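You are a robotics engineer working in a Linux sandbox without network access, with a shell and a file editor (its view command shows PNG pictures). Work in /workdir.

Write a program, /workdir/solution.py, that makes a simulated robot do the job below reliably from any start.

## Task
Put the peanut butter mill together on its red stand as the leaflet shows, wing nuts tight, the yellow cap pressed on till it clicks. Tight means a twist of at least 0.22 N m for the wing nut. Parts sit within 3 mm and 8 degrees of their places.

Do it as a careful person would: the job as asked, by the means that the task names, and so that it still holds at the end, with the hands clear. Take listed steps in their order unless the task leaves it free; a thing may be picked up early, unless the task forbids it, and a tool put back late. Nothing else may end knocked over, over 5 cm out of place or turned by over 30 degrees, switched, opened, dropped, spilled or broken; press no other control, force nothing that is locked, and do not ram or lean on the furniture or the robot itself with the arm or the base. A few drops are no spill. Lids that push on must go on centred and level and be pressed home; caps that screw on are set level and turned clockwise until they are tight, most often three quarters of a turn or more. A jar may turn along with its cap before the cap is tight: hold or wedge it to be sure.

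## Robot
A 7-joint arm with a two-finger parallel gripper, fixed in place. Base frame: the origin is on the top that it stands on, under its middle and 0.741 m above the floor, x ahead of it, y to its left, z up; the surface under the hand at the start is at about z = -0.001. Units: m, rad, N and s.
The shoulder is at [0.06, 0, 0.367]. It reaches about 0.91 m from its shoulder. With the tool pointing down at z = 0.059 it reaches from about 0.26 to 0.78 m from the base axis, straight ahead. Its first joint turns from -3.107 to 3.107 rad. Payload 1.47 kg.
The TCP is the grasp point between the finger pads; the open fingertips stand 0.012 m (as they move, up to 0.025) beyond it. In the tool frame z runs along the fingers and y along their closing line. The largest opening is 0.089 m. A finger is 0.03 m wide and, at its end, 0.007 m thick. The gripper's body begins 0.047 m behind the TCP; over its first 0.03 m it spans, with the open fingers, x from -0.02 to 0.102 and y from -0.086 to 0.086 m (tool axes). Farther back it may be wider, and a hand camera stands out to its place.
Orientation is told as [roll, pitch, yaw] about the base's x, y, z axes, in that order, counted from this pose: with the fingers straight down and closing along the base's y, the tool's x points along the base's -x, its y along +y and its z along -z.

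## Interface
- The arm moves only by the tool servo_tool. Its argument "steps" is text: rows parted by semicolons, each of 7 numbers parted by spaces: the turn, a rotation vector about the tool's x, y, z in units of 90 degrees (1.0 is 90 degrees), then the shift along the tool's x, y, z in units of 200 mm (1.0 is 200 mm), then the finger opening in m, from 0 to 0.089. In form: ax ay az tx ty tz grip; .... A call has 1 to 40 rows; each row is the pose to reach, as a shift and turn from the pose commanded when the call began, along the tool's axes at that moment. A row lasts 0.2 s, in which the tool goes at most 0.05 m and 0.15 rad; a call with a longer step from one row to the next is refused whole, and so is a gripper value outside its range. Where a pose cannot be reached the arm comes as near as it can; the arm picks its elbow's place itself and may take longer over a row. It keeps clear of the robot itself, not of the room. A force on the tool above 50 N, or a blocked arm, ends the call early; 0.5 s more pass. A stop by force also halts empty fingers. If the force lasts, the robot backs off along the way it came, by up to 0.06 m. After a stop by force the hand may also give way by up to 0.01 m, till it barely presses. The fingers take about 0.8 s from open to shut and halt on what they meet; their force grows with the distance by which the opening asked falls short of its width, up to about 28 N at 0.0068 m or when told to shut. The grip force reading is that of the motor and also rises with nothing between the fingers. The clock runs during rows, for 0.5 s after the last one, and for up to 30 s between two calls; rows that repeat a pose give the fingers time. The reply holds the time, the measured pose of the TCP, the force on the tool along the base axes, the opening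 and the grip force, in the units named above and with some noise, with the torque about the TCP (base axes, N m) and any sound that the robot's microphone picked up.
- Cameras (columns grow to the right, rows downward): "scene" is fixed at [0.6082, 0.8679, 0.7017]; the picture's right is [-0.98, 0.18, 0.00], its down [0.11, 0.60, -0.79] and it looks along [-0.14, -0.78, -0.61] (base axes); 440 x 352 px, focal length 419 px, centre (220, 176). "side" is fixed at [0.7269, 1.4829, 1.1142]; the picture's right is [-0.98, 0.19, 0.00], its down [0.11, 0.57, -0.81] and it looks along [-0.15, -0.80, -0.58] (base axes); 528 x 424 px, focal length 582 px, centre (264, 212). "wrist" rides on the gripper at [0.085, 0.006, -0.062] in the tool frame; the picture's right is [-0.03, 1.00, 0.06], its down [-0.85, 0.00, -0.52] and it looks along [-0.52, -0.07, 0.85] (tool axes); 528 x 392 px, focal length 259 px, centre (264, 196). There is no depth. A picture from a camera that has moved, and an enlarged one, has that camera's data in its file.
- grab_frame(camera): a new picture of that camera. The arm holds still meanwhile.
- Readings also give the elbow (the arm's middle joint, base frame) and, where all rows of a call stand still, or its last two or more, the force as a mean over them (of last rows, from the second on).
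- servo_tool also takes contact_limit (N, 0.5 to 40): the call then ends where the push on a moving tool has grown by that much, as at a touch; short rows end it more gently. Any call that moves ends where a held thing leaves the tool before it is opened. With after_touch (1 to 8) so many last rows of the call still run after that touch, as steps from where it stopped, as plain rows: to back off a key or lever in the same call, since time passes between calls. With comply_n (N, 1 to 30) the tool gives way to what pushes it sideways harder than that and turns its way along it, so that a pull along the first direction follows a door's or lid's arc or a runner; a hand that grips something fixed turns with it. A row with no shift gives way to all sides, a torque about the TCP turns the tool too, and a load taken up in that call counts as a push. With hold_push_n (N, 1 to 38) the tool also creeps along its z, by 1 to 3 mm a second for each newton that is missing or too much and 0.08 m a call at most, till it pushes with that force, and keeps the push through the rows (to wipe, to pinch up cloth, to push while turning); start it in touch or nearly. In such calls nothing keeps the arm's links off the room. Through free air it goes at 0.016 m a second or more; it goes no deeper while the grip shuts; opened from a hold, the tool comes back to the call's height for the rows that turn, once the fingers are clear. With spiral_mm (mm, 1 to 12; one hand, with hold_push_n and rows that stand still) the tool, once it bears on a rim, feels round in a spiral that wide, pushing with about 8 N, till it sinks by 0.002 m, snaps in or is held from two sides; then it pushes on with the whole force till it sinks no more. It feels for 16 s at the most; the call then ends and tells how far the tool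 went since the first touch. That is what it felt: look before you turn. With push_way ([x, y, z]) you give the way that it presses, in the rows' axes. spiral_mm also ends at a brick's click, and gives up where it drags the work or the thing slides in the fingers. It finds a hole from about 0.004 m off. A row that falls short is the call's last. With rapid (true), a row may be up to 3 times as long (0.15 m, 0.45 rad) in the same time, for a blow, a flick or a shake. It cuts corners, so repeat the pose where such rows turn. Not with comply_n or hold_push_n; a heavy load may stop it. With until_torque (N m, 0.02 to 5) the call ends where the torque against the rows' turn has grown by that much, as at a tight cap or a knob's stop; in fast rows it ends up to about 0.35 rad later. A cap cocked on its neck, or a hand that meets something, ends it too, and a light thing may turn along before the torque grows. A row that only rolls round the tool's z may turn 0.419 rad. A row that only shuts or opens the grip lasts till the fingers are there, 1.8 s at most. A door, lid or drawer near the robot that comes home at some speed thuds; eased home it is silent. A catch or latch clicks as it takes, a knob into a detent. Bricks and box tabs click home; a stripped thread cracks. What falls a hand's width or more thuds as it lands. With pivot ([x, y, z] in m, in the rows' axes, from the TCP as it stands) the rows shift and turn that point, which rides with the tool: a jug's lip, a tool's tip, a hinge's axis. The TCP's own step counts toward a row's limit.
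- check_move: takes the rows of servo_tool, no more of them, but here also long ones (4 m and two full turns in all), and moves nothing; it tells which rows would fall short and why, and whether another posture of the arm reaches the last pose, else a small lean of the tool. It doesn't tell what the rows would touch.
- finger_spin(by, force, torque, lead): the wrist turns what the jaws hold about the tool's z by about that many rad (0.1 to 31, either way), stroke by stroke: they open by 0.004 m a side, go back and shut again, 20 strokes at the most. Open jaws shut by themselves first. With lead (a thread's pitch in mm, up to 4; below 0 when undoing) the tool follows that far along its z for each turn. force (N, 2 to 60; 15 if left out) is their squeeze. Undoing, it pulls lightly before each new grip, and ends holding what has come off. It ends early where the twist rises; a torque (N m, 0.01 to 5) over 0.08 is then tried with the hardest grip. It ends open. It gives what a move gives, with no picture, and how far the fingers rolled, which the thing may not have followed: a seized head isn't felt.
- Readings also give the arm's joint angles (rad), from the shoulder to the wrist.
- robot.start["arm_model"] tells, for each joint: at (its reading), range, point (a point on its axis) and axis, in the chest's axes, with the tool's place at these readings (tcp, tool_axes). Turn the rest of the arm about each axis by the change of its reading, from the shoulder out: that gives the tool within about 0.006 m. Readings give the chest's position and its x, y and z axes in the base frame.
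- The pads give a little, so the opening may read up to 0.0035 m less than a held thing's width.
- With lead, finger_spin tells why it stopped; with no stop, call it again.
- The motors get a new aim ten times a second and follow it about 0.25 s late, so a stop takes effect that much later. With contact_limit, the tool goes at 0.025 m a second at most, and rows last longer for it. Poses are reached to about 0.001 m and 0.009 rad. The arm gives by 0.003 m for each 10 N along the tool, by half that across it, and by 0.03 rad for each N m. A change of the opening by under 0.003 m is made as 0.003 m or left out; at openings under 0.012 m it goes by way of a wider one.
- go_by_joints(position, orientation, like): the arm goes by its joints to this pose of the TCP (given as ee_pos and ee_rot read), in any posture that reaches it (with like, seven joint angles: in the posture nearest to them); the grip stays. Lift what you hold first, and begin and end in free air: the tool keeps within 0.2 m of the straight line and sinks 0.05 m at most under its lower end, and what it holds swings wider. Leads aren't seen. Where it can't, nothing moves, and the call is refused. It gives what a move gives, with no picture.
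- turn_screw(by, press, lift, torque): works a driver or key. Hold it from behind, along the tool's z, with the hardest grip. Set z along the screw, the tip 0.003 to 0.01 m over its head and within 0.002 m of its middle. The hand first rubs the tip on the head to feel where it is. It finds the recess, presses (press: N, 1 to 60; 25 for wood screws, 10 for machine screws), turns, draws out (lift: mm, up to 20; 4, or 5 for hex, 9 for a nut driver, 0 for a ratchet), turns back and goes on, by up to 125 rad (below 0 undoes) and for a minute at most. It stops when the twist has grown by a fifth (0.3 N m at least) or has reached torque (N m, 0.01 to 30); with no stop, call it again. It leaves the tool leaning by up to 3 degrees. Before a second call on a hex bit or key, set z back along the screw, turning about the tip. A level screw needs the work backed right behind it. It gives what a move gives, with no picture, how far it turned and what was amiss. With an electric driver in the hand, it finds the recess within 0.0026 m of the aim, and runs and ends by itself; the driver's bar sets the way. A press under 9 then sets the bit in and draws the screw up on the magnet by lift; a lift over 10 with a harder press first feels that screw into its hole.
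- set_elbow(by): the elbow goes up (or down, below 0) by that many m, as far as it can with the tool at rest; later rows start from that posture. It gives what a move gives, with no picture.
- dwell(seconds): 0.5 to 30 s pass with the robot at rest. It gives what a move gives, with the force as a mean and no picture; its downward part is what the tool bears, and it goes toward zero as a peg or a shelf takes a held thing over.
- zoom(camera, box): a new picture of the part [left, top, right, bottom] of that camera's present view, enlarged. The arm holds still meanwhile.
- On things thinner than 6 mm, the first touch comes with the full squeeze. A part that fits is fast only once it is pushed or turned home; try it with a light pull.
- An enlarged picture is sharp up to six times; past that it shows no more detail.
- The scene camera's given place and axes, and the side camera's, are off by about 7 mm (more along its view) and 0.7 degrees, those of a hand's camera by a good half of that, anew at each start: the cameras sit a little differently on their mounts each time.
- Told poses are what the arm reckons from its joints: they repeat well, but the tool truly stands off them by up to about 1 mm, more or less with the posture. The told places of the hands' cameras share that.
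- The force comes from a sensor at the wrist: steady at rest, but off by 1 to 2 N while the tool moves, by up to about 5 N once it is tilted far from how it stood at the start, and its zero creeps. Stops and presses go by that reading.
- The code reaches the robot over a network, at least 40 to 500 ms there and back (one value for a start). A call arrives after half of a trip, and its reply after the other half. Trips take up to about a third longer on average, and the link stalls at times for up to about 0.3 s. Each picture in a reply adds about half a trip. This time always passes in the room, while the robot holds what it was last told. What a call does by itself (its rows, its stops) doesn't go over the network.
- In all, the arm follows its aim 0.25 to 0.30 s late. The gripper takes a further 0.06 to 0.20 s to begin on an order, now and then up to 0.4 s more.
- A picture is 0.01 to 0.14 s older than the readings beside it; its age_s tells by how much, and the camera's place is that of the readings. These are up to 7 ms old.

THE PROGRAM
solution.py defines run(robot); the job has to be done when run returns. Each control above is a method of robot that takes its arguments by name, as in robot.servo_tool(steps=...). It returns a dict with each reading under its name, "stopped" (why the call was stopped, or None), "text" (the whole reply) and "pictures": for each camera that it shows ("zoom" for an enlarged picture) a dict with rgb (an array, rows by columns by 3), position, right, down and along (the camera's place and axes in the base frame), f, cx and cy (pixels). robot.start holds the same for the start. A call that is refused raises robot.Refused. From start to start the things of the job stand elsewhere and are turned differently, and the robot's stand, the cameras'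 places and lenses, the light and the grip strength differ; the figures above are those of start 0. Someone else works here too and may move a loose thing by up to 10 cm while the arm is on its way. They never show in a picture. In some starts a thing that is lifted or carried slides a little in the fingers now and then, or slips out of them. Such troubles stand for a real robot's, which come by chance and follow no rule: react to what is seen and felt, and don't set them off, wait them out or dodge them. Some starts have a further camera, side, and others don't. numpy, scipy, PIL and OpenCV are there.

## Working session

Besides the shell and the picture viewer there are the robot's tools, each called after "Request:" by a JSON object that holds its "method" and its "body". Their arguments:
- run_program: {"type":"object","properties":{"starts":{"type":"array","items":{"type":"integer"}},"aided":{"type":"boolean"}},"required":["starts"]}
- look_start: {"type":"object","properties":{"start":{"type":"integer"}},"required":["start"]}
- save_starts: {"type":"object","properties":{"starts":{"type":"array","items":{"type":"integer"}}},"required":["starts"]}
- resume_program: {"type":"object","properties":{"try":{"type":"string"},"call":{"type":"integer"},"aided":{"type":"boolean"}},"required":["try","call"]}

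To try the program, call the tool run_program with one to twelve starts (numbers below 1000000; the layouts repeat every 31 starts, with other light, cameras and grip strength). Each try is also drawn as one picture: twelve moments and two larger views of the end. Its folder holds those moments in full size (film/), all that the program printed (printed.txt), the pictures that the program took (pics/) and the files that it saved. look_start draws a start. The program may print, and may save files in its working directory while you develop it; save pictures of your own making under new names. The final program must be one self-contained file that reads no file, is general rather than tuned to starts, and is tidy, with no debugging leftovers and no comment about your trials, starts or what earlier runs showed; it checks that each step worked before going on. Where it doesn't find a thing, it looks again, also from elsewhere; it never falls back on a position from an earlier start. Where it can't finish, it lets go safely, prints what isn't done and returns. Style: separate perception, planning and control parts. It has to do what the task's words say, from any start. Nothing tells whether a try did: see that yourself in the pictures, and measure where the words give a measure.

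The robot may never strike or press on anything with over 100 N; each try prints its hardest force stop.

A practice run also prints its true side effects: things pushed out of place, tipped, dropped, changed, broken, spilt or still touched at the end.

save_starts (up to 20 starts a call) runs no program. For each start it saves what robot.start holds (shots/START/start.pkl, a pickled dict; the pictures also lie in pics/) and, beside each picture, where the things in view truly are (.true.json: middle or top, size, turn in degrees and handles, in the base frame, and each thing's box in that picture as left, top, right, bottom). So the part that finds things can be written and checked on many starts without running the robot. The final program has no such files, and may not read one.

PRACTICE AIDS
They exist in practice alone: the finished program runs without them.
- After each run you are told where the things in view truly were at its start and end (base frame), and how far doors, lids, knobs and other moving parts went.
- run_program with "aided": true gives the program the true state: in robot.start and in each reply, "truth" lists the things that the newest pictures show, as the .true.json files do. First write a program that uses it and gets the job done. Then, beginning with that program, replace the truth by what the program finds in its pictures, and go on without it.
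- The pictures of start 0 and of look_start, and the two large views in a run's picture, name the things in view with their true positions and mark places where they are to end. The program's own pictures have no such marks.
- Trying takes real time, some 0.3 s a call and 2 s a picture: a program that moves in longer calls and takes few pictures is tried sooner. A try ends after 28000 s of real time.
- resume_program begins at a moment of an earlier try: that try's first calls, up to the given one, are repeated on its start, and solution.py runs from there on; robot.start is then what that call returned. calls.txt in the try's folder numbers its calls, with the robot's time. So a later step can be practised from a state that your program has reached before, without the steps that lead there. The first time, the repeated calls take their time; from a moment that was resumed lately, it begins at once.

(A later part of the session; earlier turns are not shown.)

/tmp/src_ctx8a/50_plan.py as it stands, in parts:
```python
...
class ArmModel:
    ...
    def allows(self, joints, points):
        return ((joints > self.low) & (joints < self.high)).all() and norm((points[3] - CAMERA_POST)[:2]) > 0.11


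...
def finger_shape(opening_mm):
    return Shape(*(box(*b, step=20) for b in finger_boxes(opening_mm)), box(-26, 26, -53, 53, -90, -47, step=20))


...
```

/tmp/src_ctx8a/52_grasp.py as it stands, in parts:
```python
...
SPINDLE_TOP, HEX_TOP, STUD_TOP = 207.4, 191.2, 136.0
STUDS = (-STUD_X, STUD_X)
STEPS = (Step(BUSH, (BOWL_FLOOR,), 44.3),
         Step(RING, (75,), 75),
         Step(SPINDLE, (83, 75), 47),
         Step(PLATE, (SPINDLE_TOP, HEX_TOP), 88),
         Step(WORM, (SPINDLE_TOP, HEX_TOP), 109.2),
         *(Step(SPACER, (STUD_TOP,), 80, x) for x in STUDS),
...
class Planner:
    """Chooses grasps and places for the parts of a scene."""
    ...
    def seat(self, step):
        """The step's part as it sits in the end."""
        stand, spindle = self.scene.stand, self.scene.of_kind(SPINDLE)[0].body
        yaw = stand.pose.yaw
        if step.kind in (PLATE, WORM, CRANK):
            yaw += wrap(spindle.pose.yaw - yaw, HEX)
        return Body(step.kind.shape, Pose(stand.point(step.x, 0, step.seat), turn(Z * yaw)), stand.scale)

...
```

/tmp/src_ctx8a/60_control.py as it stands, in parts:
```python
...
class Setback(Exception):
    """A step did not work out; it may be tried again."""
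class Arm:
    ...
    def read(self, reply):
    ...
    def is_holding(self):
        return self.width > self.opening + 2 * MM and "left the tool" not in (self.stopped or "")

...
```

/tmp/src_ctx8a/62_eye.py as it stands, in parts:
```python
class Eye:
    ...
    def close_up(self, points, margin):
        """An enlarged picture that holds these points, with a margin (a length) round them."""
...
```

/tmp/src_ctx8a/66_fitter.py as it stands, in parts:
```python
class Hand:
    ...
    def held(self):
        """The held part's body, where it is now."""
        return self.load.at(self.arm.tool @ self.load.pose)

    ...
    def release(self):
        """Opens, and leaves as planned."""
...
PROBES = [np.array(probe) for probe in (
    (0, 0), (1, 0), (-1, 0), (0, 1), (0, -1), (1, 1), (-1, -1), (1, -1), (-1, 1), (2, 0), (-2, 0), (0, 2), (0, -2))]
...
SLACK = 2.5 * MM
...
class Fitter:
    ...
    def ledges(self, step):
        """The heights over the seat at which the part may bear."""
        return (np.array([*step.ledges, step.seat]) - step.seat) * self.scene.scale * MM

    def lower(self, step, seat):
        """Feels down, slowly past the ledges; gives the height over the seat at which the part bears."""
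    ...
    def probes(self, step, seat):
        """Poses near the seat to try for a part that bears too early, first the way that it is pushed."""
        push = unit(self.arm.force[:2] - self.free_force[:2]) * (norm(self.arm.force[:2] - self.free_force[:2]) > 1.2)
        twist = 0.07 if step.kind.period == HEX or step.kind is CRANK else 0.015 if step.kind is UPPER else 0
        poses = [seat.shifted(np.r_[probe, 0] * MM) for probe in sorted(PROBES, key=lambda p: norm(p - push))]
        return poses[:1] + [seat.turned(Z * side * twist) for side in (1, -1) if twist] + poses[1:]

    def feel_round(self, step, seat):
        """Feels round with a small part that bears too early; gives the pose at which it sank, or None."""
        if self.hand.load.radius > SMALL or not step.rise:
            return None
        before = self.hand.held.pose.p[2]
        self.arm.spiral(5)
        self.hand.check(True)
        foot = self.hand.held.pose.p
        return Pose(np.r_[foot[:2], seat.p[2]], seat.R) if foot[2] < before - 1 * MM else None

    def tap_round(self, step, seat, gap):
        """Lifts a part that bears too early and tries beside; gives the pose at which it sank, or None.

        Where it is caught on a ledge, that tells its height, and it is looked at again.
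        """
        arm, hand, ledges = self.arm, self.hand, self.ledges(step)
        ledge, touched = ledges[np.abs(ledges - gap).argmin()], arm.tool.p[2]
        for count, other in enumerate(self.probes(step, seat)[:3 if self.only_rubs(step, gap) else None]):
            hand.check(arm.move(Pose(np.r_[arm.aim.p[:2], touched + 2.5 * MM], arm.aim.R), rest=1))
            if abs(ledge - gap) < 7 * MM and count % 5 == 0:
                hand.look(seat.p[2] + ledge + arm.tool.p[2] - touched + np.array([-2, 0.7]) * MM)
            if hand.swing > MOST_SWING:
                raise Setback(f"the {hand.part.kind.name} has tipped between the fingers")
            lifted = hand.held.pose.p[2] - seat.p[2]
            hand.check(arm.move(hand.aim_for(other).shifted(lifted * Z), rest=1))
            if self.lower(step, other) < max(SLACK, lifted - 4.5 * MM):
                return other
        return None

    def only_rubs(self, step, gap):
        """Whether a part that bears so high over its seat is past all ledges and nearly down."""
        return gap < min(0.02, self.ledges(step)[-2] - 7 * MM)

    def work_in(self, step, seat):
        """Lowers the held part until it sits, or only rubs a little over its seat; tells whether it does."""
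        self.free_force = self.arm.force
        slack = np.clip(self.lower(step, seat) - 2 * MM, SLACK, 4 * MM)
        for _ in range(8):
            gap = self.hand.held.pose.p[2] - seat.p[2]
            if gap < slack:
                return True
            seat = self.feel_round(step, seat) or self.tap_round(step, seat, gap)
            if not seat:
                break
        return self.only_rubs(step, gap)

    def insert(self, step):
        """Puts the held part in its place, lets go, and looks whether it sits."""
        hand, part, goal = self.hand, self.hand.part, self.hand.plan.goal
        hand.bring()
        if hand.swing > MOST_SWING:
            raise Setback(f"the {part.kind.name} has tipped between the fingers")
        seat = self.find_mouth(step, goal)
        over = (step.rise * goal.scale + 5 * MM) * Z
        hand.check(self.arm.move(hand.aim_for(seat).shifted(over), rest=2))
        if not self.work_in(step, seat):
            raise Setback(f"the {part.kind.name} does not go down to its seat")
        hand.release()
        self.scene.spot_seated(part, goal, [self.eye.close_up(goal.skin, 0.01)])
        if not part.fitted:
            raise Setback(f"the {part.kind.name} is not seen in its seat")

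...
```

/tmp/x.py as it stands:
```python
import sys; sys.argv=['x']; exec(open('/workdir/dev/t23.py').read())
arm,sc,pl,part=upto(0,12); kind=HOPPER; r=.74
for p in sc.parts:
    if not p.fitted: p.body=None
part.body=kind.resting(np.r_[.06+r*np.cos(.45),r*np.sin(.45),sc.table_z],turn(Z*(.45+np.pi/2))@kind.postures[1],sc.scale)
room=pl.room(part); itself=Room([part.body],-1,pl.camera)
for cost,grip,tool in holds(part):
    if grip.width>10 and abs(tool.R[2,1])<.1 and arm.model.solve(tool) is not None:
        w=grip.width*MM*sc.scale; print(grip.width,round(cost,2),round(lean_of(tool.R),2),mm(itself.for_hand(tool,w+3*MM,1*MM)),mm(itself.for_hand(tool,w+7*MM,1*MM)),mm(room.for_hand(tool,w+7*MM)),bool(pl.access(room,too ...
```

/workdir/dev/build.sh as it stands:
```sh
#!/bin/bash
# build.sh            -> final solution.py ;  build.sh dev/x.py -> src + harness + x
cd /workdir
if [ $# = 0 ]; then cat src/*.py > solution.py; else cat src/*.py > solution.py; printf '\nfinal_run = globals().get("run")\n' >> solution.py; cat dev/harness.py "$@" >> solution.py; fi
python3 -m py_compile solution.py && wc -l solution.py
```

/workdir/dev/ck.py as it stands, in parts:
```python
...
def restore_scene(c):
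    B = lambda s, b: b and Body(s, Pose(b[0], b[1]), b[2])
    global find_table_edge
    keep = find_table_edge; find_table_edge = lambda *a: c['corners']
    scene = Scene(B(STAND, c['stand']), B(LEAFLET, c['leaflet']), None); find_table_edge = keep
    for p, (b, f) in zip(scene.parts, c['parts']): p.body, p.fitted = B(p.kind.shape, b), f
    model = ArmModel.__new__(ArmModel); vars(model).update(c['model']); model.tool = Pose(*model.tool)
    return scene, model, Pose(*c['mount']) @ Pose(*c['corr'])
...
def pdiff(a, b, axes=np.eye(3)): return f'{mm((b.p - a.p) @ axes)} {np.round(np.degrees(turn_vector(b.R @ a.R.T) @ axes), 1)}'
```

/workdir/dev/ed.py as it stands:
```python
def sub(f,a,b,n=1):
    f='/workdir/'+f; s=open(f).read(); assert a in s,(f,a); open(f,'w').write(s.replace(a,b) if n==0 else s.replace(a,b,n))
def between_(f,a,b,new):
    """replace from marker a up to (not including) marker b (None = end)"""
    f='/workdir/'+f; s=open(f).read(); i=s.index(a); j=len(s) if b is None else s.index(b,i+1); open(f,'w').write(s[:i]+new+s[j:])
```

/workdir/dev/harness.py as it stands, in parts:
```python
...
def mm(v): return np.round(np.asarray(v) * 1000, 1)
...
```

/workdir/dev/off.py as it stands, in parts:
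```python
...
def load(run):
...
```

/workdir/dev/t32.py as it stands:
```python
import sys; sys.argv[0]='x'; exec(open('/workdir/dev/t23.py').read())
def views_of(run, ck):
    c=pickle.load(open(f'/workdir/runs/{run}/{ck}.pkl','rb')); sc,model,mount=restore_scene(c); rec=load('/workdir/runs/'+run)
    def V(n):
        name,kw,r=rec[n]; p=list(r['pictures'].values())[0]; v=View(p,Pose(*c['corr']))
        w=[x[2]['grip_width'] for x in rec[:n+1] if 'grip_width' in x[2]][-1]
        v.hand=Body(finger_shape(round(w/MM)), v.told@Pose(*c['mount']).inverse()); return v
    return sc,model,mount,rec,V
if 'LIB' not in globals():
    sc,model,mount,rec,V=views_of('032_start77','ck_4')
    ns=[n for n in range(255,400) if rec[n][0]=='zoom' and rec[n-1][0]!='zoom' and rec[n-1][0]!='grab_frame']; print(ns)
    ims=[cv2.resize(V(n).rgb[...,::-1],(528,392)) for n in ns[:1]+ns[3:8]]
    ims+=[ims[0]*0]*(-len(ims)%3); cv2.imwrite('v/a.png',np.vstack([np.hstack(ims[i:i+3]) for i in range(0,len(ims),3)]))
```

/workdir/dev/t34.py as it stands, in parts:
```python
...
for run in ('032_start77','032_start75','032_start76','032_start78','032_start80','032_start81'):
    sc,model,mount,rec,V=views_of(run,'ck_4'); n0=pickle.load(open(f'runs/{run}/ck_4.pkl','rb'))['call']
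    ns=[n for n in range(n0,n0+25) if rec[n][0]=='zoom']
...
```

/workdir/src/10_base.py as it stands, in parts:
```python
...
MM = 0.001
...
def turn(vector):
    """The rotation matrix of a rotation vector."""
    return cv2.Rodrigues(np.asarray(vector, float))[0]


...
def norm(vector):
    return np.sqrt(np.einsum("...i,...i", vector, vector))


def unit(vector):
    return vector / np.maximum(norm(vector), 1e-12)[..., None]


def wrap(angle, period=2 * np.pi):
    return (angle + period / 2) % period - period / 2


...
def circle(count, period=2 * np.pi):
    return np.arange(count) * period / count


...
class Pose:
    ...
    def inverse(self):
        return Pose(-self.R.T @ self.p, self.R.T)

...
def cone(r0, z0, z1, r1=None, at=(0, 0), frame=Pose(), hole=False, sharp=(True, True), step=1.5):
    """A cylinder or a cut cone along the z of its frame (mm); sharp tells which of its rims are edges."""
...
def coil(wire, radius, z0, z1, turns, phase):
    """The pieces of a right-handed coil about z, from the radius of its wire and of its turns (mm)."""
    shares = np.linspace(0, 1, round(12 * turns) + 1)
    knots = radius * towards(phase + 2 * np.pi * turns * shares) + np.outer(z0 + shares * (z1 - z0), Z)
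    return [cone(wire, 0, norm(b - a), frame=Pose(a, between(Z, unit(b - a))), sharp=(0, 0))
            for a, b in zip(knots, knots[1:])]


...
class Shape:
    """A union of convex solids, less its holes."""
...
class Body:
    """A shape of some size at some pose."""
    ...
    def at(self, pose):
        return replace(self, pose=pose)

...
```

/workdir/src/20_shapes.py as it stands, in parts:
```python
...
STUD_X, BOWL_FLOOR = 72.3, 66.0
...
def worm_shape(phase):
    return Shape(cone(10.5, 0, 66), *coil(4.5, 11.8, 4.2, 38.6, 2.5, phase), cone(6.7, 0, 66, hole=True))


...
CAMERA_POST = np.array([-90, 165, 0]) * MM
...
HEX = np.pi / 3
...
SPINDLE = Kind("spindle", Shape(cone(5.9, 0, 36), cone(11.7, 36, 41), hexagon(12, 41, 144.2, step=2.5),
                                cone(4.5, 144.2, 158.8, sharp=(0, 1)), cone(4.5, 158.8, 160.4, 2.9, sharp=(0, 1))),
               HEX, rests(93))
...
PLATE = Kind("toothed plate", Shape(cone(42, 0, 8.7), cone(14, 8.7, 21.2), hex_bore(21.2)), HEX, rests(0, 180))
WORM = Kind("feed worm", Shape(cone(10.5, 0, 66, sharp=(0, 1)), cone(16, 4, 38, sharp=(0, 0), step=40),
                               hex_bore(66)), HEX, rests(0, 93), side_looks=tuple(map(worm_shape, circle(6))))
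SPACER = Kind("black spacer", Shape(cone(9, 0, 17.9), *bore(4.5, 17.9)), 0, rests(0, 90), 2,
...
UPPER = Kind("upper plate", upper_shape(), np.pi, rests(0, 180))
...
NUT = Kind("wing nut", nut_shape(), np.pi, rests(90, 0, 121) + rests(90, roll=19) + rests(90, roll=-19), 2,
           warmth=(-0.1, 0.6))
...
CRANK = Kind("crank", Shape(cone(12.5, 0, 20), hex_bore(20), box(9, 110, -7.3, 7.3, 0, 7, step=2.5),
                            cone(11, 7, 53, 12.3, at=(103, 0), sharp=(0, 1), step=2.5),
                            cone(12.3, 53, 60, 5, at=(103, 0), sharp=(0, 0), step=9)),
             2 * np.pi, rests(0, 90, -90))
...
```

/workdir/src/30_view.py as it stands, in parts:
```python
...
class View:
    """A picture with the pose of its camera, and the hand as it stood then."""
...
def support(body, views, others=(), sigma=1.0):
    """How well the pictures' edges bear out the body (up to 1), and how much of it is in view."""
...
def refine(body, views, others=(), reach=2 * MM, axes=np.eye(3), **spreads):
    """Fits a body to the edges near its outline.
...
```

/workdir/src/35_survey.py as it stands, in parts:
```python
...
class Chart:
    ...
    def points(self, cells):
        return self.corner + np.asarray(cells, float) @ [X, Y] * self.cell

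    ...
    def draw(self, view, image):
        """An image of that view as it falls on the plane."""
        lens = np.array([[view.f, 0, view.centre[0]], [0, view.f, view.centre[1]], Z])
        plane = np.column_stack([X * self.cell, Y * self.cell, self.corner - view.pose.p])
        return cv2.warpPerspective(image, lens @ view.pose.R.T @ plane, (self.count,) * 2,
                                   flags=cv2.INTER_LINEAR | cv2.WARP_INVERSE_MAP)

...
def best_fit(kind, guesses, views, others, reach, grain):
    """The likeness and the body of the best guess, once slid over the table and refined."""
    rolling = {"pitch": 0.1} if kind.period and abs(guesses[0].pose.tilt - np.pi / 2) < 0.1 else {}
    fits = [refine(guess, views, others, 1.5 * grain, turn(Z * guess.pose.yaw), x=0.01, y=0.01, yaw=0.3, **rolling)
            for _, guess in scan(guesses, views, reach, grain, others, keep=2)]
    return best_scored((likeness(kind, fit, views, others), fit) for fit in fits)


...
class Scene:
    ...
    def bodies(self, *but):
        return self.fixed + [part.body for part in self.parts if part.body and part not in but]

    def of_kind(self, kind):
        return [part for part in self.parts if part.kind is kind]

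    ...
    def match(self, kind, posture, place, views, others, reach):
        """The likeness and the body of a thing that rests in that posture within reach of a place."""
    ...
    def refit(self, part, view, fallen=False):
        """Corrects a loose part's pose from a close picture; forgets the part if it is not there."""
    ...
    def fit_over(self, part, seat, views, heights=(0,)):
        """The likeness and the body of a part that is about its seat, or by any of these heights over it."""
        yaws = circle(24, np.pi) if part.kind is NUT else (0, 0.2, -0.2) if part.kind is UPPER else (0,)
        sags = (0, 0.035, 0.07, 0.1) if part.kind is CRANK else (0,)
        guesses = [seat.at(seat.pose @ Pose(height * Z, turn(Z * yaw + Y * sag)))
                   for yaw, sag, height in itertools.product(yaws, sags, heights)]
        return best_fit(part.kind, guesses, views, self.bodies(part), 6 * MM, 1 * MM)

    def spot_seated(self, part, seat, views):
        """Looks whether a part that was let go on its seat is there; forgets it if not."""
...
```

```bash
cd /workdir && cp -r src /tmp/src_ctx9a && grep -n "keep still" runs/03*/out.txt | head; cat > /tmp/e.py <<'EOF'
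exec(open('/workdir/dev/ed.py').read())
sub('src/50_plan.py','''        return ((joints > self.low) & (joints < self.high)).all() and norm((points[3] - CAMERA_POST)[:2]) > 0.11
''','''        from_post = norm((np.linspace(points[1], points[3], 9) - CAMERA_POST)[:, :2]).min()
        return ((joints > self.low) & (joints < self.high)).all() and from_post > 0.11
''')
sub('src/60_control.py','self.opening + 2 * MM and','self.opening + 1 * MM and')
sub('src/35_survey.py','''    rolling = {"pitch": 0.1} if kind.period and abs(guesses[0].pose.tilt - np.pi / 2) < 0.1 else {}
''','''    is_lying = abs(guesses[0].pose.tilt - np.pi / 2) < 0.1
    rolling = {"pitch": 0.1} if is_lying and kind.period and not kind.side_looks else {}
''')
sub('src/66_fitter.py','''        ledge, touched = ledges[np.abs(ledges - gap).argmin()], arm.tool.p[2]
        for count, other in enumerate(self.probes(step, seat)[:3 if self.only_rubs(step, gap) else None]):
''','''        ledge, touched, rubs = ledges[np.abs(ledges - gap).argmin()], arm.tool.p[2], self.only_rubs(step, gap)
        for count, other in enumerate(self.probes(step, seat)[:3 if rubs else None]):
''')
sub('src/66_fitter.py','''< 7 * MM and count % 5 == 0:''','''< 7 * MM and count % 5 == 0 and not rubs:''')
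between_('src/66_fitter.py','        push = unit(self.arm.force[:2]','    def feel_round','''        push = (self.arm.force - self.free_force)[:2]
        way = unit(push) * (norm(push) > 1.2)
        shifted = [seat.shifted(np.r_[probe, 0] * MM) for probe in sorted(PROBES, key=lambda p: norm(p - way))]
        twists = (0.07, 0.2, 0.33, 0.46) if step.kind in KEYED else (0.015,) if step.kind is UPPER else ()
        turned = [seat.turned(Z * side * twist) for twist in twists for side in (1, -1)]
        return shifted[:1] + turned[:2] + shifted[1:] + turned[2:]

''')
between_('src/66_fitter.py','    def work_in','    def insert','''    def work_in(self, step, seat):
        """Lowers the held part until it sits, or only rubs a little over its seat; gives that seat, or None."""
        self.free_force = self.arm.force
        slack = np.clip(self.lower(step, seat) - 2 * MM, SLACK, 4 * MM)
        for _ in range(8):
            gap = self.hand.held.pose.p[2] - seat.p[2]
            if gap < slack:
                return seat
            deeper = self.feel_round(step, seat) or self.tap_round(step, seat, gap)
            if not deeper:
                break
            seat = deeper
        return seat if self.only_rubs(step, gap) else None

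''')
sub('src/66_fitter.py','''        if not self.work_in(step, seat):
            raise Setback(f"the {part.kind.name} does not go down to its seat")
        hand.release()
        self.scene.spot_seated(part, goal, [self.eye.close_up(goal.skin, 0.01)])
''','''        seat = self.work_in(step, seat)
        if not seat:
            raise Setback(f"the {part.kind.name} does not go down to its seat")
        hand.release()
        self.scene.spot_seated(part, goal.at(Pose(goal.pose.p, seat.R)), [self.eye.close_up(goal.skin, 0.01)])
''')
sub('src/52_grasp.py','if step.kind in (PLATE, WORM, CRANK):','if step.kind in KEYED:')
sub('src/52_grasp.py','''STUDS = (-STUD_X, STUD_X)
''','''STUDS = (-STUD_X, STUD_X)
KEYED = (PLATE, WORM, CRANK)
''')
EOF
python3 /tmp/e.py; cat dev/t23.py | head -20
```

```text
runs/033_start83/out.txt:414:PRINT Setback: the feed worm does not keep still.
runs/033_start83/out.txt:432:PRINT Setback: the feed worm does not keep still.
# t23.py layout:stepindex ... : why no grasp; top views -> v/a.png
__name__='x'; exec(open('/workdir/dev/t22.py').read())
import collections
def upto(k,i):
    arm,eye,sc=scene_of(k); pl=Planner(arm.model,sc,eye.mount)
    for st in STEPS[:i]:
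        part=[p for p in sc.of_kind(st.kind) if not p.fitted][0]; part.body=pl.seat(st); part.fitted=True
    return arm,sc,pl,[p for p in sc.of_kind(STEPS[i].kind) if not p.fitted][0]
def top(sc,c,label,half=.2,n=400):
    im=np.full((n,n,3),255,np.uint8); P=np.vstack([b.skin for b in sc.bodies()]+[sc.wall.skin]); P=P[np.argsort(P[:,2])]
    for p in P[np.abs(P-c)[:,:2].max(1)<half]:
        h=np.clip((p[2]-sc.table_z)/.15,0,1); cv2.circle(im,(int(n/2+(p[0]-c[0])/half*n/2),int(n/2-(p[1]-c[1])/half*n/2)),2,(int(255*(1-h)),120,int(255*h)),-1)
    cv2.circle(im,(n//2,n//2),3,(0,0,0),-1); d=unit(np.array([.06,0])-c[:2]); cv2.arrowedLine(im,(40,n-40),(int(40+30*d[0]),int(n-40-30*d[1])),(0,0,0),2); cv2.putText(im,label,(5,20),0,.6,(0,0,0),2); cv2.rectangle(im,(0,0),(n,n),(0,0,0)); return im
if 't23' in sys.argv[0]:
  ims=[]
  for a in sys.argv[1:]:
    k,i=map(int,a.split(':')); arm,sc,pl,part=upto(k,i); room=pl.room(part); itself=Room([part.body],-1,pl.camera); why=collections.Counter()
    for cost,grip,tool in holds(part):
        w=grip.width*MM*sc.scale+7*MM
        why['ik' if arm.model.solve(tool) is None else 'self' if itself.for_hand(tool,w,1*MM)<=.5*MM else 'room' if room.for_hand(tool,w,1*MM)<=.8*MM else 'ok' if pl.access(room,tool,[w],(.01,.003),part.body) else 'path']+=1
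```

```bash
cd /workdir && dev/build.sh >/dev/null && cat > dev/t37.py <<'EOF'
LIB=1; exec(open('/workdir/dev/t32.py').read())
import glob
def one(run,n):
    f=open(f'/workdir/runs/{run}/rec.pkl','rb'); w=0
    for k in range(n+1):
        name,kw,r=pickle.load(f); w=r.get('grip_width',w)
    return r,w
def view_at(run,n,c):
    r,w=one(run,n); p=list(r['pictures'].values())[0]; p['rgb']=cv2.imdecode(p['rgb'],1); v=View(p,Pose(*c['corr']))
    v.hand=Body(finger_shape(round(w/MM)), v.told@Pose(*c['mount']).inverse()); return v,r
if 'LIB3' not in globals():
  for d in sorted(glob.glob('runs/028*')+glob.glob('runs/03*')):
    run=os.path.basename(d)
    if not os.path.exists(f'{d}/ck_3.pkl'): continue
    c=pickle.load(open(f'{d}/ck_3.pkl','rb')); sc,model,mount=restore_scene(c); n=c['call']-1
    v,r=view_at(run,n,c); part=sc.of_kind(SPINDLE)[0]; t=[t for t in r['truth'] if t['name']=='mill spindle'][0]
    seat=Planner(model,sc,mount).seat(STEPS[2]); out=[]
    for yaws in ((0,),circle(8,HEX)):
        s,b=best_fit(SPINDLE,[seat.at(seat.pose@Pose(R=turn(Z*y))) for y in yaws],[v],sc.bodies(part),6*MM,1*MM)
        out+=[round(s,2),round(np.degrees(wrap(b.pose.yaw-np.radians(t['yaw']),HEX)),1)]
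    print(run,*out,'true-seat',round(np.degrees(wrap(seat.pose.yaw-np.radians(t['yaw']),HEX)),1),flush=True)
EOF
python3 dev/t37.py
```

```text
028_start62 0.84 -0.4 0.84 -0.4 true-seat 0.3
028_start63 0.85 -0.8 0.85 -0.8 true-seat -2.1
028_start65 0.8 0.3 0.8 0.3 true-seat 0.7
028_start66 0.84 -0.6 0.84 -1.3 true-seat 0.2
028_start67 0.79 0.3 0.79 0.3 true-seat 0.1
028_start92 0.84 0.2 0.84 0.2 true-seat 1.0
030_start64 0.82 -0.4 0.82 -0.4 true-seat -1.0
030_start68 0.83 -1.0 0.84 -0.8 true-seat -1.7
030_start69 0.81 0.6 0.81 0.1 true-seat 2.1
030_start70 0.83 -0.8 0.83 -0.8 true-seat 0.6
030_start71 0.83 -0.1 0.83 -0.1 true-seat -0.4
030_start72 0.81 -0.6 0.81 -0.6 true-seat -0.9
031_start73 0.88 -0.2 0.88 -0.3 true-seat -0.5
031_start74 0.84 -0.4 0.84 -0.4 true-seat -1.9
032_start75 0.85 1.4 0.85 1.4 true-seat 0.1
032_start76 0.83 -1.4 0.83 -1.6 true-seat -0.5
032_start77 0.81 0.1 0.81 0.1 true-seat -0.2
032_start78 0.86 0.2 0.86 0.2 true-seat 1.5
032_start80 0.86 -1.7 0.86 -1.7 true-seat -2.7
032_start81 0.81 -0.4 0.81 -0.4 true-seat -2.4
033_start83 0.84 -0.4 0.84 -0.4 true-seat -1.0
033_start84 0.74 -21.6 0.92 -0.3 true-seat -25.5
033_start85 0.79 0.0 0.79 -0.2 true-seat 0.6
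```

```bash
cd /workdir && cat > /tmp/e.py <<'EOF'
exec(open('/workdir/dev/ed.py').read())
sub('src/35_survey.py','''        yaws = circle(24, np.pi) if part.kind is NUT else (0, 0.2, -0.2) if part.kind is UPPER else (0,)
''','''        yaws = {NUT: circle(24, np.pi), SPINDLE: circle(8, HEX), UPPER: (0, 0.2, -0.2)}.get(part.kind, (0,))
''')
EOF
python3 /tmp/e.py; dev/build.sh; sed -n 385,450p runs/033_start83/out.txt | grep -v 'servo\|go_by' | cut -c1-200; head -12 dev/t22.py | cut -c1-200
```

```text
2392 solution.py
  [321] zoom 
  [322] zoom 
  [323] zoom 
  [325] zoom 
  [326] zoom 
  [327] zoom 
  [329] zoom 
  [330] zoom 
  [331] zoom 
found [527.6 281.3  11.6] 92.56679250141805 d[ 0.4 -0.3 -0.6] yaw -112.0 tilt 92
  [335] zoom 
refit True [-6.2  3.6 -0. ] [ 1.2 -0.5  0.4] [0.44 0.58] d[ 6.7 -3.8 -0.6] yaw -112.0 tilt 92
  [338] zoom 
refit True [ 5.  -3.   0.4] [-0.4 -0.1 -0.4] [0.86 1.  ] d[ 1.5 -0.9 -0.9] yaw -112.0 tilt 92
  [341] zoom 
refit True [ 0.7  0.3 -0. ] [ 2.9 -1.3  0.3] [0.52 0.65] d[ 0.9 -1.2 -0.9] yaw -112.0 tilt 92
  [343] zoom 
refit True [-4.2  0.9 -0. ] [-0.4  0.2 -0.5] [0.48 1.  ] d[ 5.  -2.3 -0.9] yaw -112.0 tilt 92
PRINT Setback: the feed worm does not keep still.
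===== 4 feed worm call 343
  [346] zoom 
refit True [ 4.1 -1.2 -0. ] [ 2.3 -1.1  0.5] [0.62 0.77] d[ 1.  -0.9 -0.9] yaw -112.0 tilt 92
  [349] zoom 
refit True [-3.9  1.3 -0. ] [ 0.2 -0.1 -0.2] [0.47 1.  ] d[ 4.9 -2.3 -0.9] yaw -112.0 tilt 92
  [352] zoom 
refit True [ 4.  -1.4 -0. ] [ 1.5 -0.7  0.3] [0.63 0.77] d[ 0.9 -0.8 -0.9] yaw -112.0 tilt 92
  [355] zoom 
refit True [-5.7 -0.5 -0. ] [ 0.4 -0.2 -0.2] [0.42 1.  ] d[ 6.5 -0.4 -0.9] yaw -112.0 tilt 92
PRINT Setback: the feed worm does not keep still.
===== 4 feed worm call 355
  [357] zoom 
refit False [0. 0. 0.] [0. 0. 0.] [0.35 0.64] d[ 6.5 -0.4 -0.9] yaw -112.0 tilt 92
PRINT Setback: the feed worm is not where it was.
===== 4 feed worm call 357
SEARCH
  [360] grab_frame 
  [361] zoom 
  [362] zoom 
  [363] zoom 
  [364] zoom 
  [366] grab_frame 
  [367] zoom 
  [368] zoom 
# offline planner test on scenes made from the truth:  t22.py layouts...
exec(open('/workdir/dev/rv.py').read())
T=pickle.load(open('dev/truth.pkl','rb')); S=pickle.load(open('dev/stands.pkl','rb'))
def scene_of(k):
    st=pickle.load(open(f'shots/{k}/start.pkl','rb')); rb=Replay([(0,0,st)]); arm=Arm(rb); eye=Eye(rb,arm); tt=list(T[k])
    sc_=[t for t in tt if t['name']=='mill spindle'][0]['size'][2]/.1604; z=np.median([t['foot_top_z'][0] for t in tt])
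    stand=Body(STAND,Pose(np.r_[S[k][0][:2],z],turn(Z*S[k][1])),sc_); L=[t for t in tt if t['name']=='leaflet']
    leaf=Body(LEAFLET,Pose(np.r_[L[0]['centre'][:2],z],turn(Z*np.radians(L[0]['yaw']))) if L else stand.pose@Pose(.37*Y))
    global find_table_edge
    find_table_edge=lambda *a: leaf.pose.apply(np.array([(-.9,-.8,0),(.9,-.8,0),(.9,.11,0),(-.9,.11,0)]))
    d=f'runs/010_start{k}'
    if os.path.exists(d): lp,lR,ls,E=pickle.load(open(d+'/leaf.pkl','rb')); leaf=Body(LEAFLET,Pose(np.r_[lp[:2],z],lR),ls)
```

```bash
cd /workdir && cat > dev/t38.py <<'EOF'
LIB3=1; exec(open('/workdir/dev/t37.py').read())
run='033_start83'; c=pickle.load(open(f'runs/{run}/ck_4.pkl','rb')); sc,model,mount=restore_scene(c); part=sc.of_kind(WORM)[0]
if not os.path.exists('/tmp/wv.pkl'):
    pickle.dump([one(run,n) for n in (321,325,329,335,338,341,343,346,349,352,355,357)],open('/tmp/wv.pkl','wb'))
VS=[]
for r,w in pickle.load(open('/tmp/wv.pkl','rb')):
    p=list(r['pictures'].values())[0]; p['rgb']=cv2.imdecode(p['rgb'],1); v=View(p,Pose(*c['corr'])); v.hand=Body(finger_shape(round(w/MM)), v.told@Pose(*c['mount']).inverse()); VS.append(v)
t=[t for t in r['truth'] if t['name']=='feed worm'][0]; ctr=np.array(t['centre'])
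s,b=sc.match(WORM,WORM.postures[1],np.r_[ctr[:2],sc.table_z],VS[:3],sc.bodies(part),.01); print(s,mm(ctr-b.middle),WORM.side_looks.index(b.shape))
ims=[]
for v in VS[3:]:
    part.body=b; t0=time.time(); ok=sc.refit(part,v); f=part.body or b
    print(ok,np.round(support(b,[v],sc.bodies(part)),2),np.round(support(f,[v],sc.bodies(part)),2),mm(ctr-f.middle),pdiff(b.pose,f.pose),WORM.side_looks.index(f.shape),round(time.time()-t0,1))
    ims.append(draw([b],v,size=330))
cv2.imwrite('v/a.png',np.vstack([np.hstack(ims[i:i+3]) for i in range(0,9,3)]))
EOF
python3 dev/t38.py
```

```text
0.6213491374988352 [ 0.6 -0.3 -0.6] 0
True [0.45 0.64] [0.43 0.58] [ 6.8 -3.7 -0.6] [-6.3  3.3  0. ] [0. 0. 0.] 0 1.6
True [0.62 1.  ] [0.85 1.  ] [ 1.5 -0.9 -0.9] [-0.9  0.7  0.3] [0.  0.  0.2] 5 1.4
True [0.42 0.65] [0.42 0.61] [ 6.9 -4.  -0.6] [-6.2  3.9  0. ] [-0.  -0.   0.4] 0 1.4
False [0.42 1.  ] [0.42 1.  ] [ 0.6 -0.3 -0.6] [0. 0. 0.] [0. 0. 0.] 0 1.4
True [0.46 0.8 ] [0.45 0.78] [ 7.  -3.4 -0.6] [-6.6  2.7  0. ] [ 0.   0.  -0.9] 0 1.4
False [0.42 1.  ] [0.42 1.  ] [ 0.6 -0.3 -0.6] [0. 0. 0.] [0. 0. 0.] 0 1.4
True [0.46 0.8 ] [0.45 0.78] [ 7.  -3.5 -0.6] [-6.5  2.9  0. ] [ 0.  -0.  -0.6] 0 1.4
True [0.42 1.  ] [0.45 1.  ] [ 6.9 -2.8 -0.6] [-6.6  1.7  0. ] [ 0.  -0.  -1.5] 0 1.4
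True [0.34 0.59] [0.49 0.54] [ 6.8 -3.5 -0.6] [-6.2  3.3  0. ] [0.  0.  0.2] 0 1.4
```

View /workdir/v/a.png

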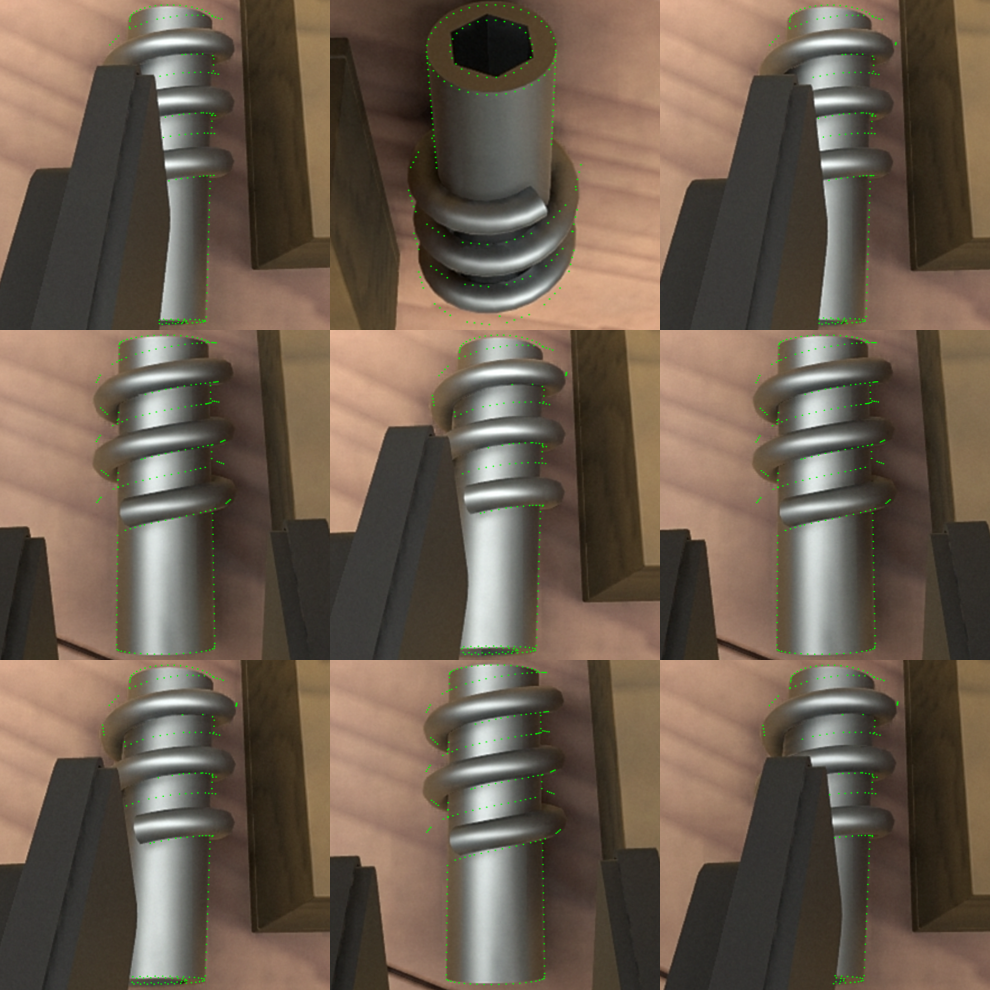

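```bash
cd /workdir && sed -n 60,232p src/30_view.py
```

```text
        gx, gy = (cv2.Sobel(self.smooth(sigma), cv2.CV_32F, *d, scale=0.125) for d in ((1, 0), (0, 1)))
        xx, yy, xy = (cv2.transform(product, np.ones((1, 3))) for product in (gx * gx, gy * gy, gx * gy))
        floor = 5 * float(np.median((xx + yy)[::3, ::3])) + 1e-6
        return cv2.merge([part / (xx + yy + floor) for part in (xx - yy, 2 * xy)]), floor


def sample(image, pixels):
    """The image's values at these pixels."""
    flat = pixels.reshape(-1, 2).astype(np.float32)
    grid = np.resize(flat, (len(flat) // 1024 + 1, 1024, 2))
    values = cv2.remap(image, grid, None, cv2.INTER_LINEAR, borderMode=cv2.BORDER_REPLICATE)
    return values.reshape(-1, *image.shape[2:])[:len(flat)].reshape(pixels.shape[:-1] + image.shape[2:])


@dataclass
class Outline:
    """The edge points of a body that a view shows; share is what others leave of them."""
    points: np.ndarray
    pixels: np.ndarray
    normals: np.ndarray
    weights: np.ndarray
    share: float

    def doubled(self):
        nx, ny = self.normals.T
        return np.c_[nx * nx - ny * ny, 2 * nx * ny]


def outline(body, view, others=()):
    eye = view.pose.p
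    points, tangents = body.edges(eye)
    weights = norm(np.cross(tangents, unit(points - eye)))
    own = ~body.hides(points, eye) & (weights > 0.15)
    points, tangents, weights = points[own], tangents[own], weights[own]
    pixels = view.project(points)
    seen = view.shows(pixels)
    for other in (*others, view.hand):
        if other is not None and seen.any() and other.may_hide(body, eye):
            seen[seen] = ~other.hides(points[seen], eye)
    along = unit(view.project(points + tangents * 0.1 * MM) - pixels)[seen]
    return Outline(points[seen], pixels[seen], along[:, ::-1] * [1, -1], weights[seen],
                   weights[seen].sum() / max(weights.sum(), 1e-9))


def support(body, views, others=(), sigma=1.0):
    """How well the pictures' edges bear out the body (up to 1), and how much of it is in view."""
    total = weight = share = 0.0
    for view in views:
        line = outline(body, view, others)
        share += line.share / len(views)
        if len(line.points):
            steps = np.array([-1.0, 0.0, 1.0])[:, None, None] * line.normals
            agreement = (sample(view.grain(sigma)[0], line.pixels + steps) * line.doubled()).sum(-1)
            total += agreement.max(0) @ line.weights
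            weight += line.weights.sum()
    return total / (weight + 3), share


def best_scored(pairs):
    """The (score, body) pair with the highest score."""
    return max(pairs, key=lambda pair: pair[0])


def colour(body, views, others=()):
    """The body's lightness against its surroundings, and its warmth (red over blue)."""
    found = []
    for view in views:
        points = body.skin
        seen = view.shows(view.project(points))
        for other in (body, view.hand, *others):
            seen &= ~other.hides(points, view.pose.p)
        if seen.sum() > 5:
            around = body.middle + 2 * body.radius * towards(circle(24))
            own, ground = (np.median(sample(view.smooth(0.5), view.project(p)), 0)
                           for p in (0.85 * points[seen] + 0.15 * body.middle, around))
            found.append((own[:2].mean() - ground[:2].mean(), own[0] - own[2]))
    return np.mean(found, 0) if found else np.zeros(2)


def edge_offsets(view, line, reach):
    """For each outline point: how far off (pixels) the nearest clear edge is, and how clear."""
    sigma = 0.8 if reach < 5 else 1.5
    steps = np.arange(-np.ceil(reach) - 1.5, np.ceil(reach) + 1.75, 0.5)
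    across = line.pixels[:, None] + steps[None, :, None] * line.normals[:, None]
    along = (line.normals[:, ::-1] * [1, -1])[:, None]
    tones = sum(sample(view.smooth(sigma), across + k * along) for k in (-1.5, 0, 1.5)) / 3
    slope = norm(tones[:, 2:] - tones[:, :-2])
    before, here, after = slope[:, :-2], slope[:, 1:-1], slope[:, 2:]
    clear = here ** 2 / (here ** 2 + view.grain(sigma)[1])
    merit = np.where((here >= before) & (here >= after),
                     clear * here ** 0.3 * np.exp(-(steps[2:-2] / reach) ** 2), 0)
    pick = np.arange(len(merit)), merit.argmax(1)
    bend = np.maximum(2 * here[pick] - before[pick] - after[pick], 1e-9)
    offsets = steps[2:-2][pick[1]] + np.clip(0.25 * (after[pick] - before[pick]) / bend, -0.5, 0.5)
    return offsets, np.where(merit[pick] > 0, clear[pick], 0)


FREEDOMS = ("x", "y", "z", "roll", "pitch", "yaw", "scale")


def refine(body, views, others=(), reach=2 * MM, axes=np.eye(3), **spreads):
    """Fits a body to the edges near its outline.

    The keywords name what may change (FREEDOMS, along and about the given axes) and
    by how much it is expected to.
    """
    free = [FREEDOMS.index(name) for name in spreads]
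    prior = 1 / np.array(list(spreads.values())) ** 2
    moved = np.zeros(len(free))
    for narrowing in (1, 1, 0.6, 0.4, 0.2, 0, 0):
        matrix, vector, middle = np.diag(prior), -prior * moved, body.middle
        for view in views:
            line = outline(body, view, others)
            if len(line.points) < 5:
                continue
            pixels = np.clip(narrowing * reach / view.pixel_size(middle), 1.5, 25)
            offsets, clear = edge_offsets(view, line, pixels)
            local = view.pose.local(line.points)
            inward = -(line.normals * local[:, :2]).sum(1) / local[:, 2]
            pull = np.c_[line.normals, inward] @ view.pose.R.T * (view.f / local[:, 2:])
            lever = line.points - middle
            rates = np.c_[pull @ axes, np.cross(lever, pull) @ axes, (lever * pull).sum(1)][:, free]
            weights = 0.3 * line.weights * clear / (1 + (offsets / (0.4 * pixels)) ** 2)
            matrix = matrix + rates.T @ (weights[:, None] * rates)
            vector = vector + rates.T @ (weights * offsets)
        step = np.zeros(7)
        step[free] = np.linalg.solve(matrix, vector)
        moved += step[free]
        pose = body.pose.turned(axes @ step[3:6], middle)
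        pose = pose.shifted(axes @ step[:3] + step[6] * (pose.p - middle))
        body = Body(body.shape, pose, body.scale * (1 + step[6]))
    return body


def scan(bodies, views, reach, grain, others=(), plane=(X, Y), keep=1):
    """Slides each body over a plane and gives the best-fitting (score, body) pairs.

    The grain is the coarseness of the search, as a length.
    """
    steps = np.arange(-reach, reach + grain / 4, grain / 2)
    shifts = (steps[:, None, None] * plane[0] + steps[None, :, None] * plane[1]).reshape(-1, 3)
    shifts = shifts[norm(shifts) <= reach]
    middle, layers = bodies[0].middle, []
    for view in views:
        wanted = 0.6 * grain / view.pixel_size(middle)
        sigma = min((1.0, 1.5, 2.2, 3.3, 5.0), key=lambda s: abs(np.log(s / wanted)))
        stride = max(1, int(sigma))
        half = int(1.3 * reach / view.pixel_size(middle) / stride) + 2
        padded = np.pad(view.grain(sigma)[0][::stride, ::stride], ((half,) * 2, (half,) * 2, (0, 0)))
        layers.append((view, stride, half, padded))
    found = []
    for body in bodies:
        total, weight = np.zeros(len(shifts)), 3.0
        for view, stride, half, padded in layers:
            line = outline(body, view, others)
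            if len(line.points) < 5:
                continue
            cells = np.round(line.pixels / stride).astype(int)
            cells = np.minimum(cells, (view.size - 1) // stride)
            (u0, v0), (u1, v1) = cells.min(0), cells.max(0) + 1
            pattern = np.zeros((v1 - v0, u1 - u0, 2), np.float32)
            np.add.at(pattern, (cells[:, 1] - v0, cells[:, 0] - u0),
                      line.doubled() * line.weights[:, None])
            scores = cv2.matchTemplate(padded[v0:v1 + 2 * half, u0:u1 + 2 * half], pattern,
                                       cv2.TM_CCORR)
            anchor = line.points.mean(0)
            total += sample(scores, (view.project(anchor + shifts) - view.project(anchor)) / stride + half)
            weight += line.weights.sum()
        best = total.argmax()
        found.append((total[best] / weight, body.at(body.pose.shifted(shifts[best]))))
    return sorted(found, key=lambda pair: -pair[0])[:keep]
```

```bash
cd /workdir && cat > dev/t39.py <<'EOF'
src=open('/workdir/dev/t38.py').read(); exec(src[:src.index('ims=[]')])
from scipy.optimize import minimize
vs=[VS[i] for i in (4,6,7,10,0,1,2)]
core=refine(replace(b,shape=Shape(cone(10.5,0,66))),vs,reach=1.5*MM,axes=turn(Z*b.pose.yaw),x=.003,y=.003,z=.002,yaw=.1,roll=.05)
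print('core',mm(ctr-core.middle),np.degrees(core.pose.tilt))
def shp(p): return Shape(cone(10.5,0,66),*coil(*p),cone(6.7,0,66,hole=True))
def sco(p,s): return support(replace(core,shape=shp(p)),vs,(),s)[0]
for ph in circle(12): print(round(ph,2),round(sco((4.5,11.8,4.2,38.6,2.5,ph),1.5),2),end='; ')
best=max(((sco((4.5,11.8,4.2,38.6,2.5,ph),1.5),ph) for ph in circle(12)))
p=np.array([4.5,11.8,4.2,38.6,2.5,best[1]]); rng=np.random.default_rng(0); s0=sco(p,1.5); t0=time.time()
while time.time()-t0<150:
    q=p+rng.normal(size=6)*[.3,.4,.7,.7,.06,.25]*(rng.random(6)<.5)*rng.choice([.4,1]); s=sco(q,1.5)
    if s>s0: p,s0=q,s
print(); print(p,s0,sco(p,1.0))
cv2.imwrite('v/a.png',np.hstack([draw([replace(core,shape=shp(p))],v,size=330) for v in vs[:4]]))
EOF
python3 dev/t39.py
```

```text
0.6213491374988352 [ 0.6 -0.3 -0.6] 0
core [ 0.7 -0.4  0.3] 92.15471120027523
0.0 0.56; 0.52 0.53; 1.05 0.53; 1.57 0.57; 2.09 0.65; 2.62 0.66; 3.14 0.64; 3.67 0.55; 4.19 0.55; 4.71 0.56; 5.24 0.53; 5.76 0.47; 
[ 6.24 10.72  7.42 38.94  2.46  2.9 ] 0.7327087155037116 0.7500608960109262
```

View /workdir/v/a.png

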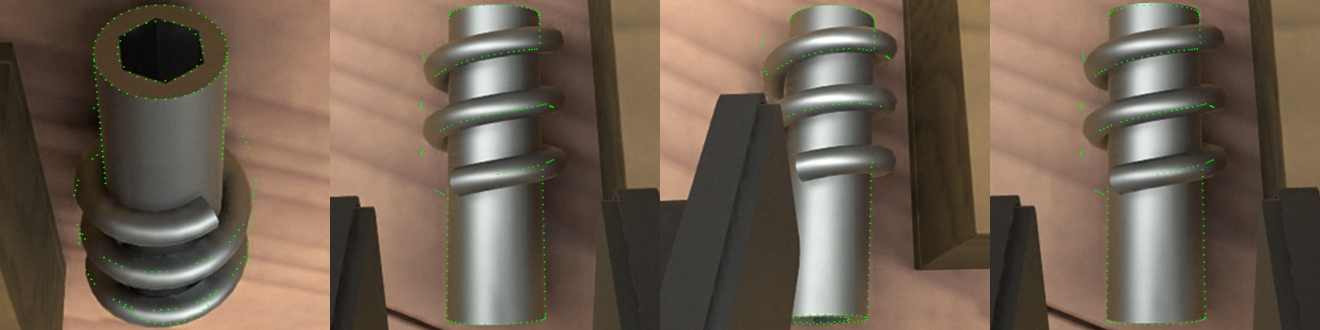

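```bash
cd /workdir && cat > /tmp/e.py <<'EOF'
exec(open('/workdir/dev/ed.py').read())
between_('dev/t39.py','for ph in circle(12): print','cv2.imwrite','''best=max(((sco((3,13,6,36,2.5,ph),1.5),ph) for ph in circle(16))); print(best)
p=np.array([3,13,6,36,2.5,best[1]]); rng=np.random.default_rng(0); s0=sco(p,1.5); t0=time.time()
while time.time()-t0<150:
    q=p+rng.normal(size=6)*[.15,.2,.7,.7,.04,.2]*(rng.random(6)<.5)*rng.choice([.4,1]); q[0]=np.clip(q[0],2.5,3.8); q[1]=np.clip(q[1],12.3,14); q[4]=np.clip(q[4],2.4,2.8); s=sco(q,1.5)
    if s>s0: p,s0=q,s
print(); print(p,s0,sco(p,1.0))
''')
EOF
python3 /tmp/e.py; python3 dev/t39.py
```

```text
0.6213491374988352 [ 0.6 -0.3 -0.6] 0
core [ 0.7 -0.4  0.3] 92.15471120027523
(np.float64(0.6287708323486592), np.float64(5.497787143782138))

[ 2.68 13.5   4.51 37.71  2.42  5.74] 0.7934298214535467 0.8226877350414693
```

View /workdir/v/a.png

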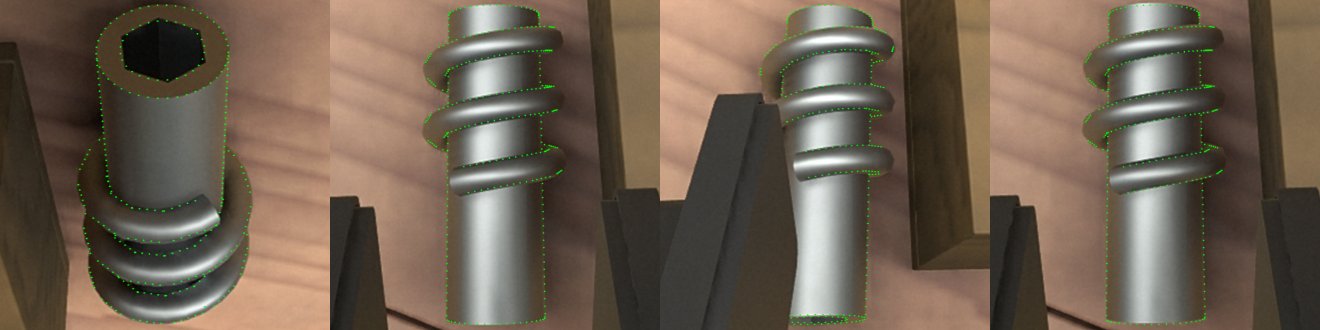

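```bash
cd /workdir && sed -i 's/coil(4.5, 11.8, 4.2, 38.6, 2.5, phase)/coil(2.7, 13.5, 4.5, 38.8, 2.5, phase)/; s/map(worm_shape, circle(6))/map(worm_shape, circle(12))/' src/20_shapes.py && dev/build.sh && time python3 dev/t38.py
```

```text
2392 solution.py
0.768212803375758 [ 0.5 -0.3 -0.6] 11
True [0.72 0.6 ] [0.76 0.6 ] [ 0.9 -0.9 -0.6] [-0.3  0.7  0. ] [-0.   0.   0.2] 11 0.1
True [0.65 1.  ] [0.76 1.  ] [ 1.3 -0.8 -0.6] [-0.8  0.6  0. ] [-0.   0.   0.2] 11 0.1
True [0.65 0.62] [0.77 0.61] [ 1.  -1.1 -0.6] [-0.4  0.9  0. ] [-0.   0.   0.2] 11 0.1
True [0.7 1. ] [0.77 1.  ] [ 0.9 -0.5 -0.6] [-0.4  0.3  0. ] [-0.  -0.   0.2] 11 0.1
True [0.69 0.8 ] [0.81 0.79] [ 1.1 -0.9 -0.6] [-0.5  0.6  0. ] [-0.  -0.   0.2] 11 0.1
True [0.72 1.  ] [0.77 1.  ] [ 0.9 -0.6 -0.6] [-0.4  0.3  0. ] [-0.   0.   0.1] 11 0.1
True [0.72 0.8 ] [0.8 0.8] [ 1.1 -0.8 -0.6] [-0.5  0.6  0. ] [-0.  -0.   0.2] 11 0.1
True [0.75 1.  ] [0.76 1.  ] [ 0.7 -0.4 -0.6] [-0.1  0.1  0. ] [-0.   0.   0.2] 11 0.1
True [0.67 0.59] [0.72 0.58] [ 1.  -0.7 -0.6] [-0.4  0.5  0. ] [-0.   0.   0.2] 11 0.1
real	0m9.553s
user	0m9.926s
sys	0m0.104s
```

```bash
cd /workdir && sed -i 's/map(worm_shape, circle(12))/map(worm_shape, circle(10))/' src/20_shapes.py && dev/build.sh && python3 dev/t38.py | cut -c1-60 && dev/build.sh dev/ck.py dev/e13.py
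```

```text
2392 solution.py
0.7816918618480723 [ 0.4 -0.3 -0.6] 9
True [0.73 0.61] [0.77 0.6 ] [ 0.8 -0.8 -0.6] [-0.3  0.6  0.
True [0.65 1.  ] [0.79 1.  ] [ 1.3 -0.8 -0.6] [-0.8  0.6  0.
True [0.65 0.63] [0.77 0.61] [ 0.8 -1.  -0.6] [-0.3  0.9  0.
True [0.73 1.  ] [0.77 1.  ] [ 0.8 -0.5 -0.6] [-0.4  0.3  0.
True [0.7 0.8] [0.82 0.8 ] [ 0.9 -0.8 -0.6] [-0.5  0.6  0. ]
True [0.73 1.  ] [0.77 1.  ] [ 0.8 -0.5 -0.6] [-0.4  0.3  0.
True [0.72 0.8 ] [0.81 0.8 ] [ 0.9 -0.8 -0.6] [-0.5  0.6  0.
True [0.76 1.  ] [0.76 1.  ] [ 0.5 -0.3 -0.6] [-0.1  0.1  0.
True [0.7  0.59] [0.73 0.59] [ 0.8 -0.6 -0.6] [-0.4  0.5  0.
2531 solution.py
```

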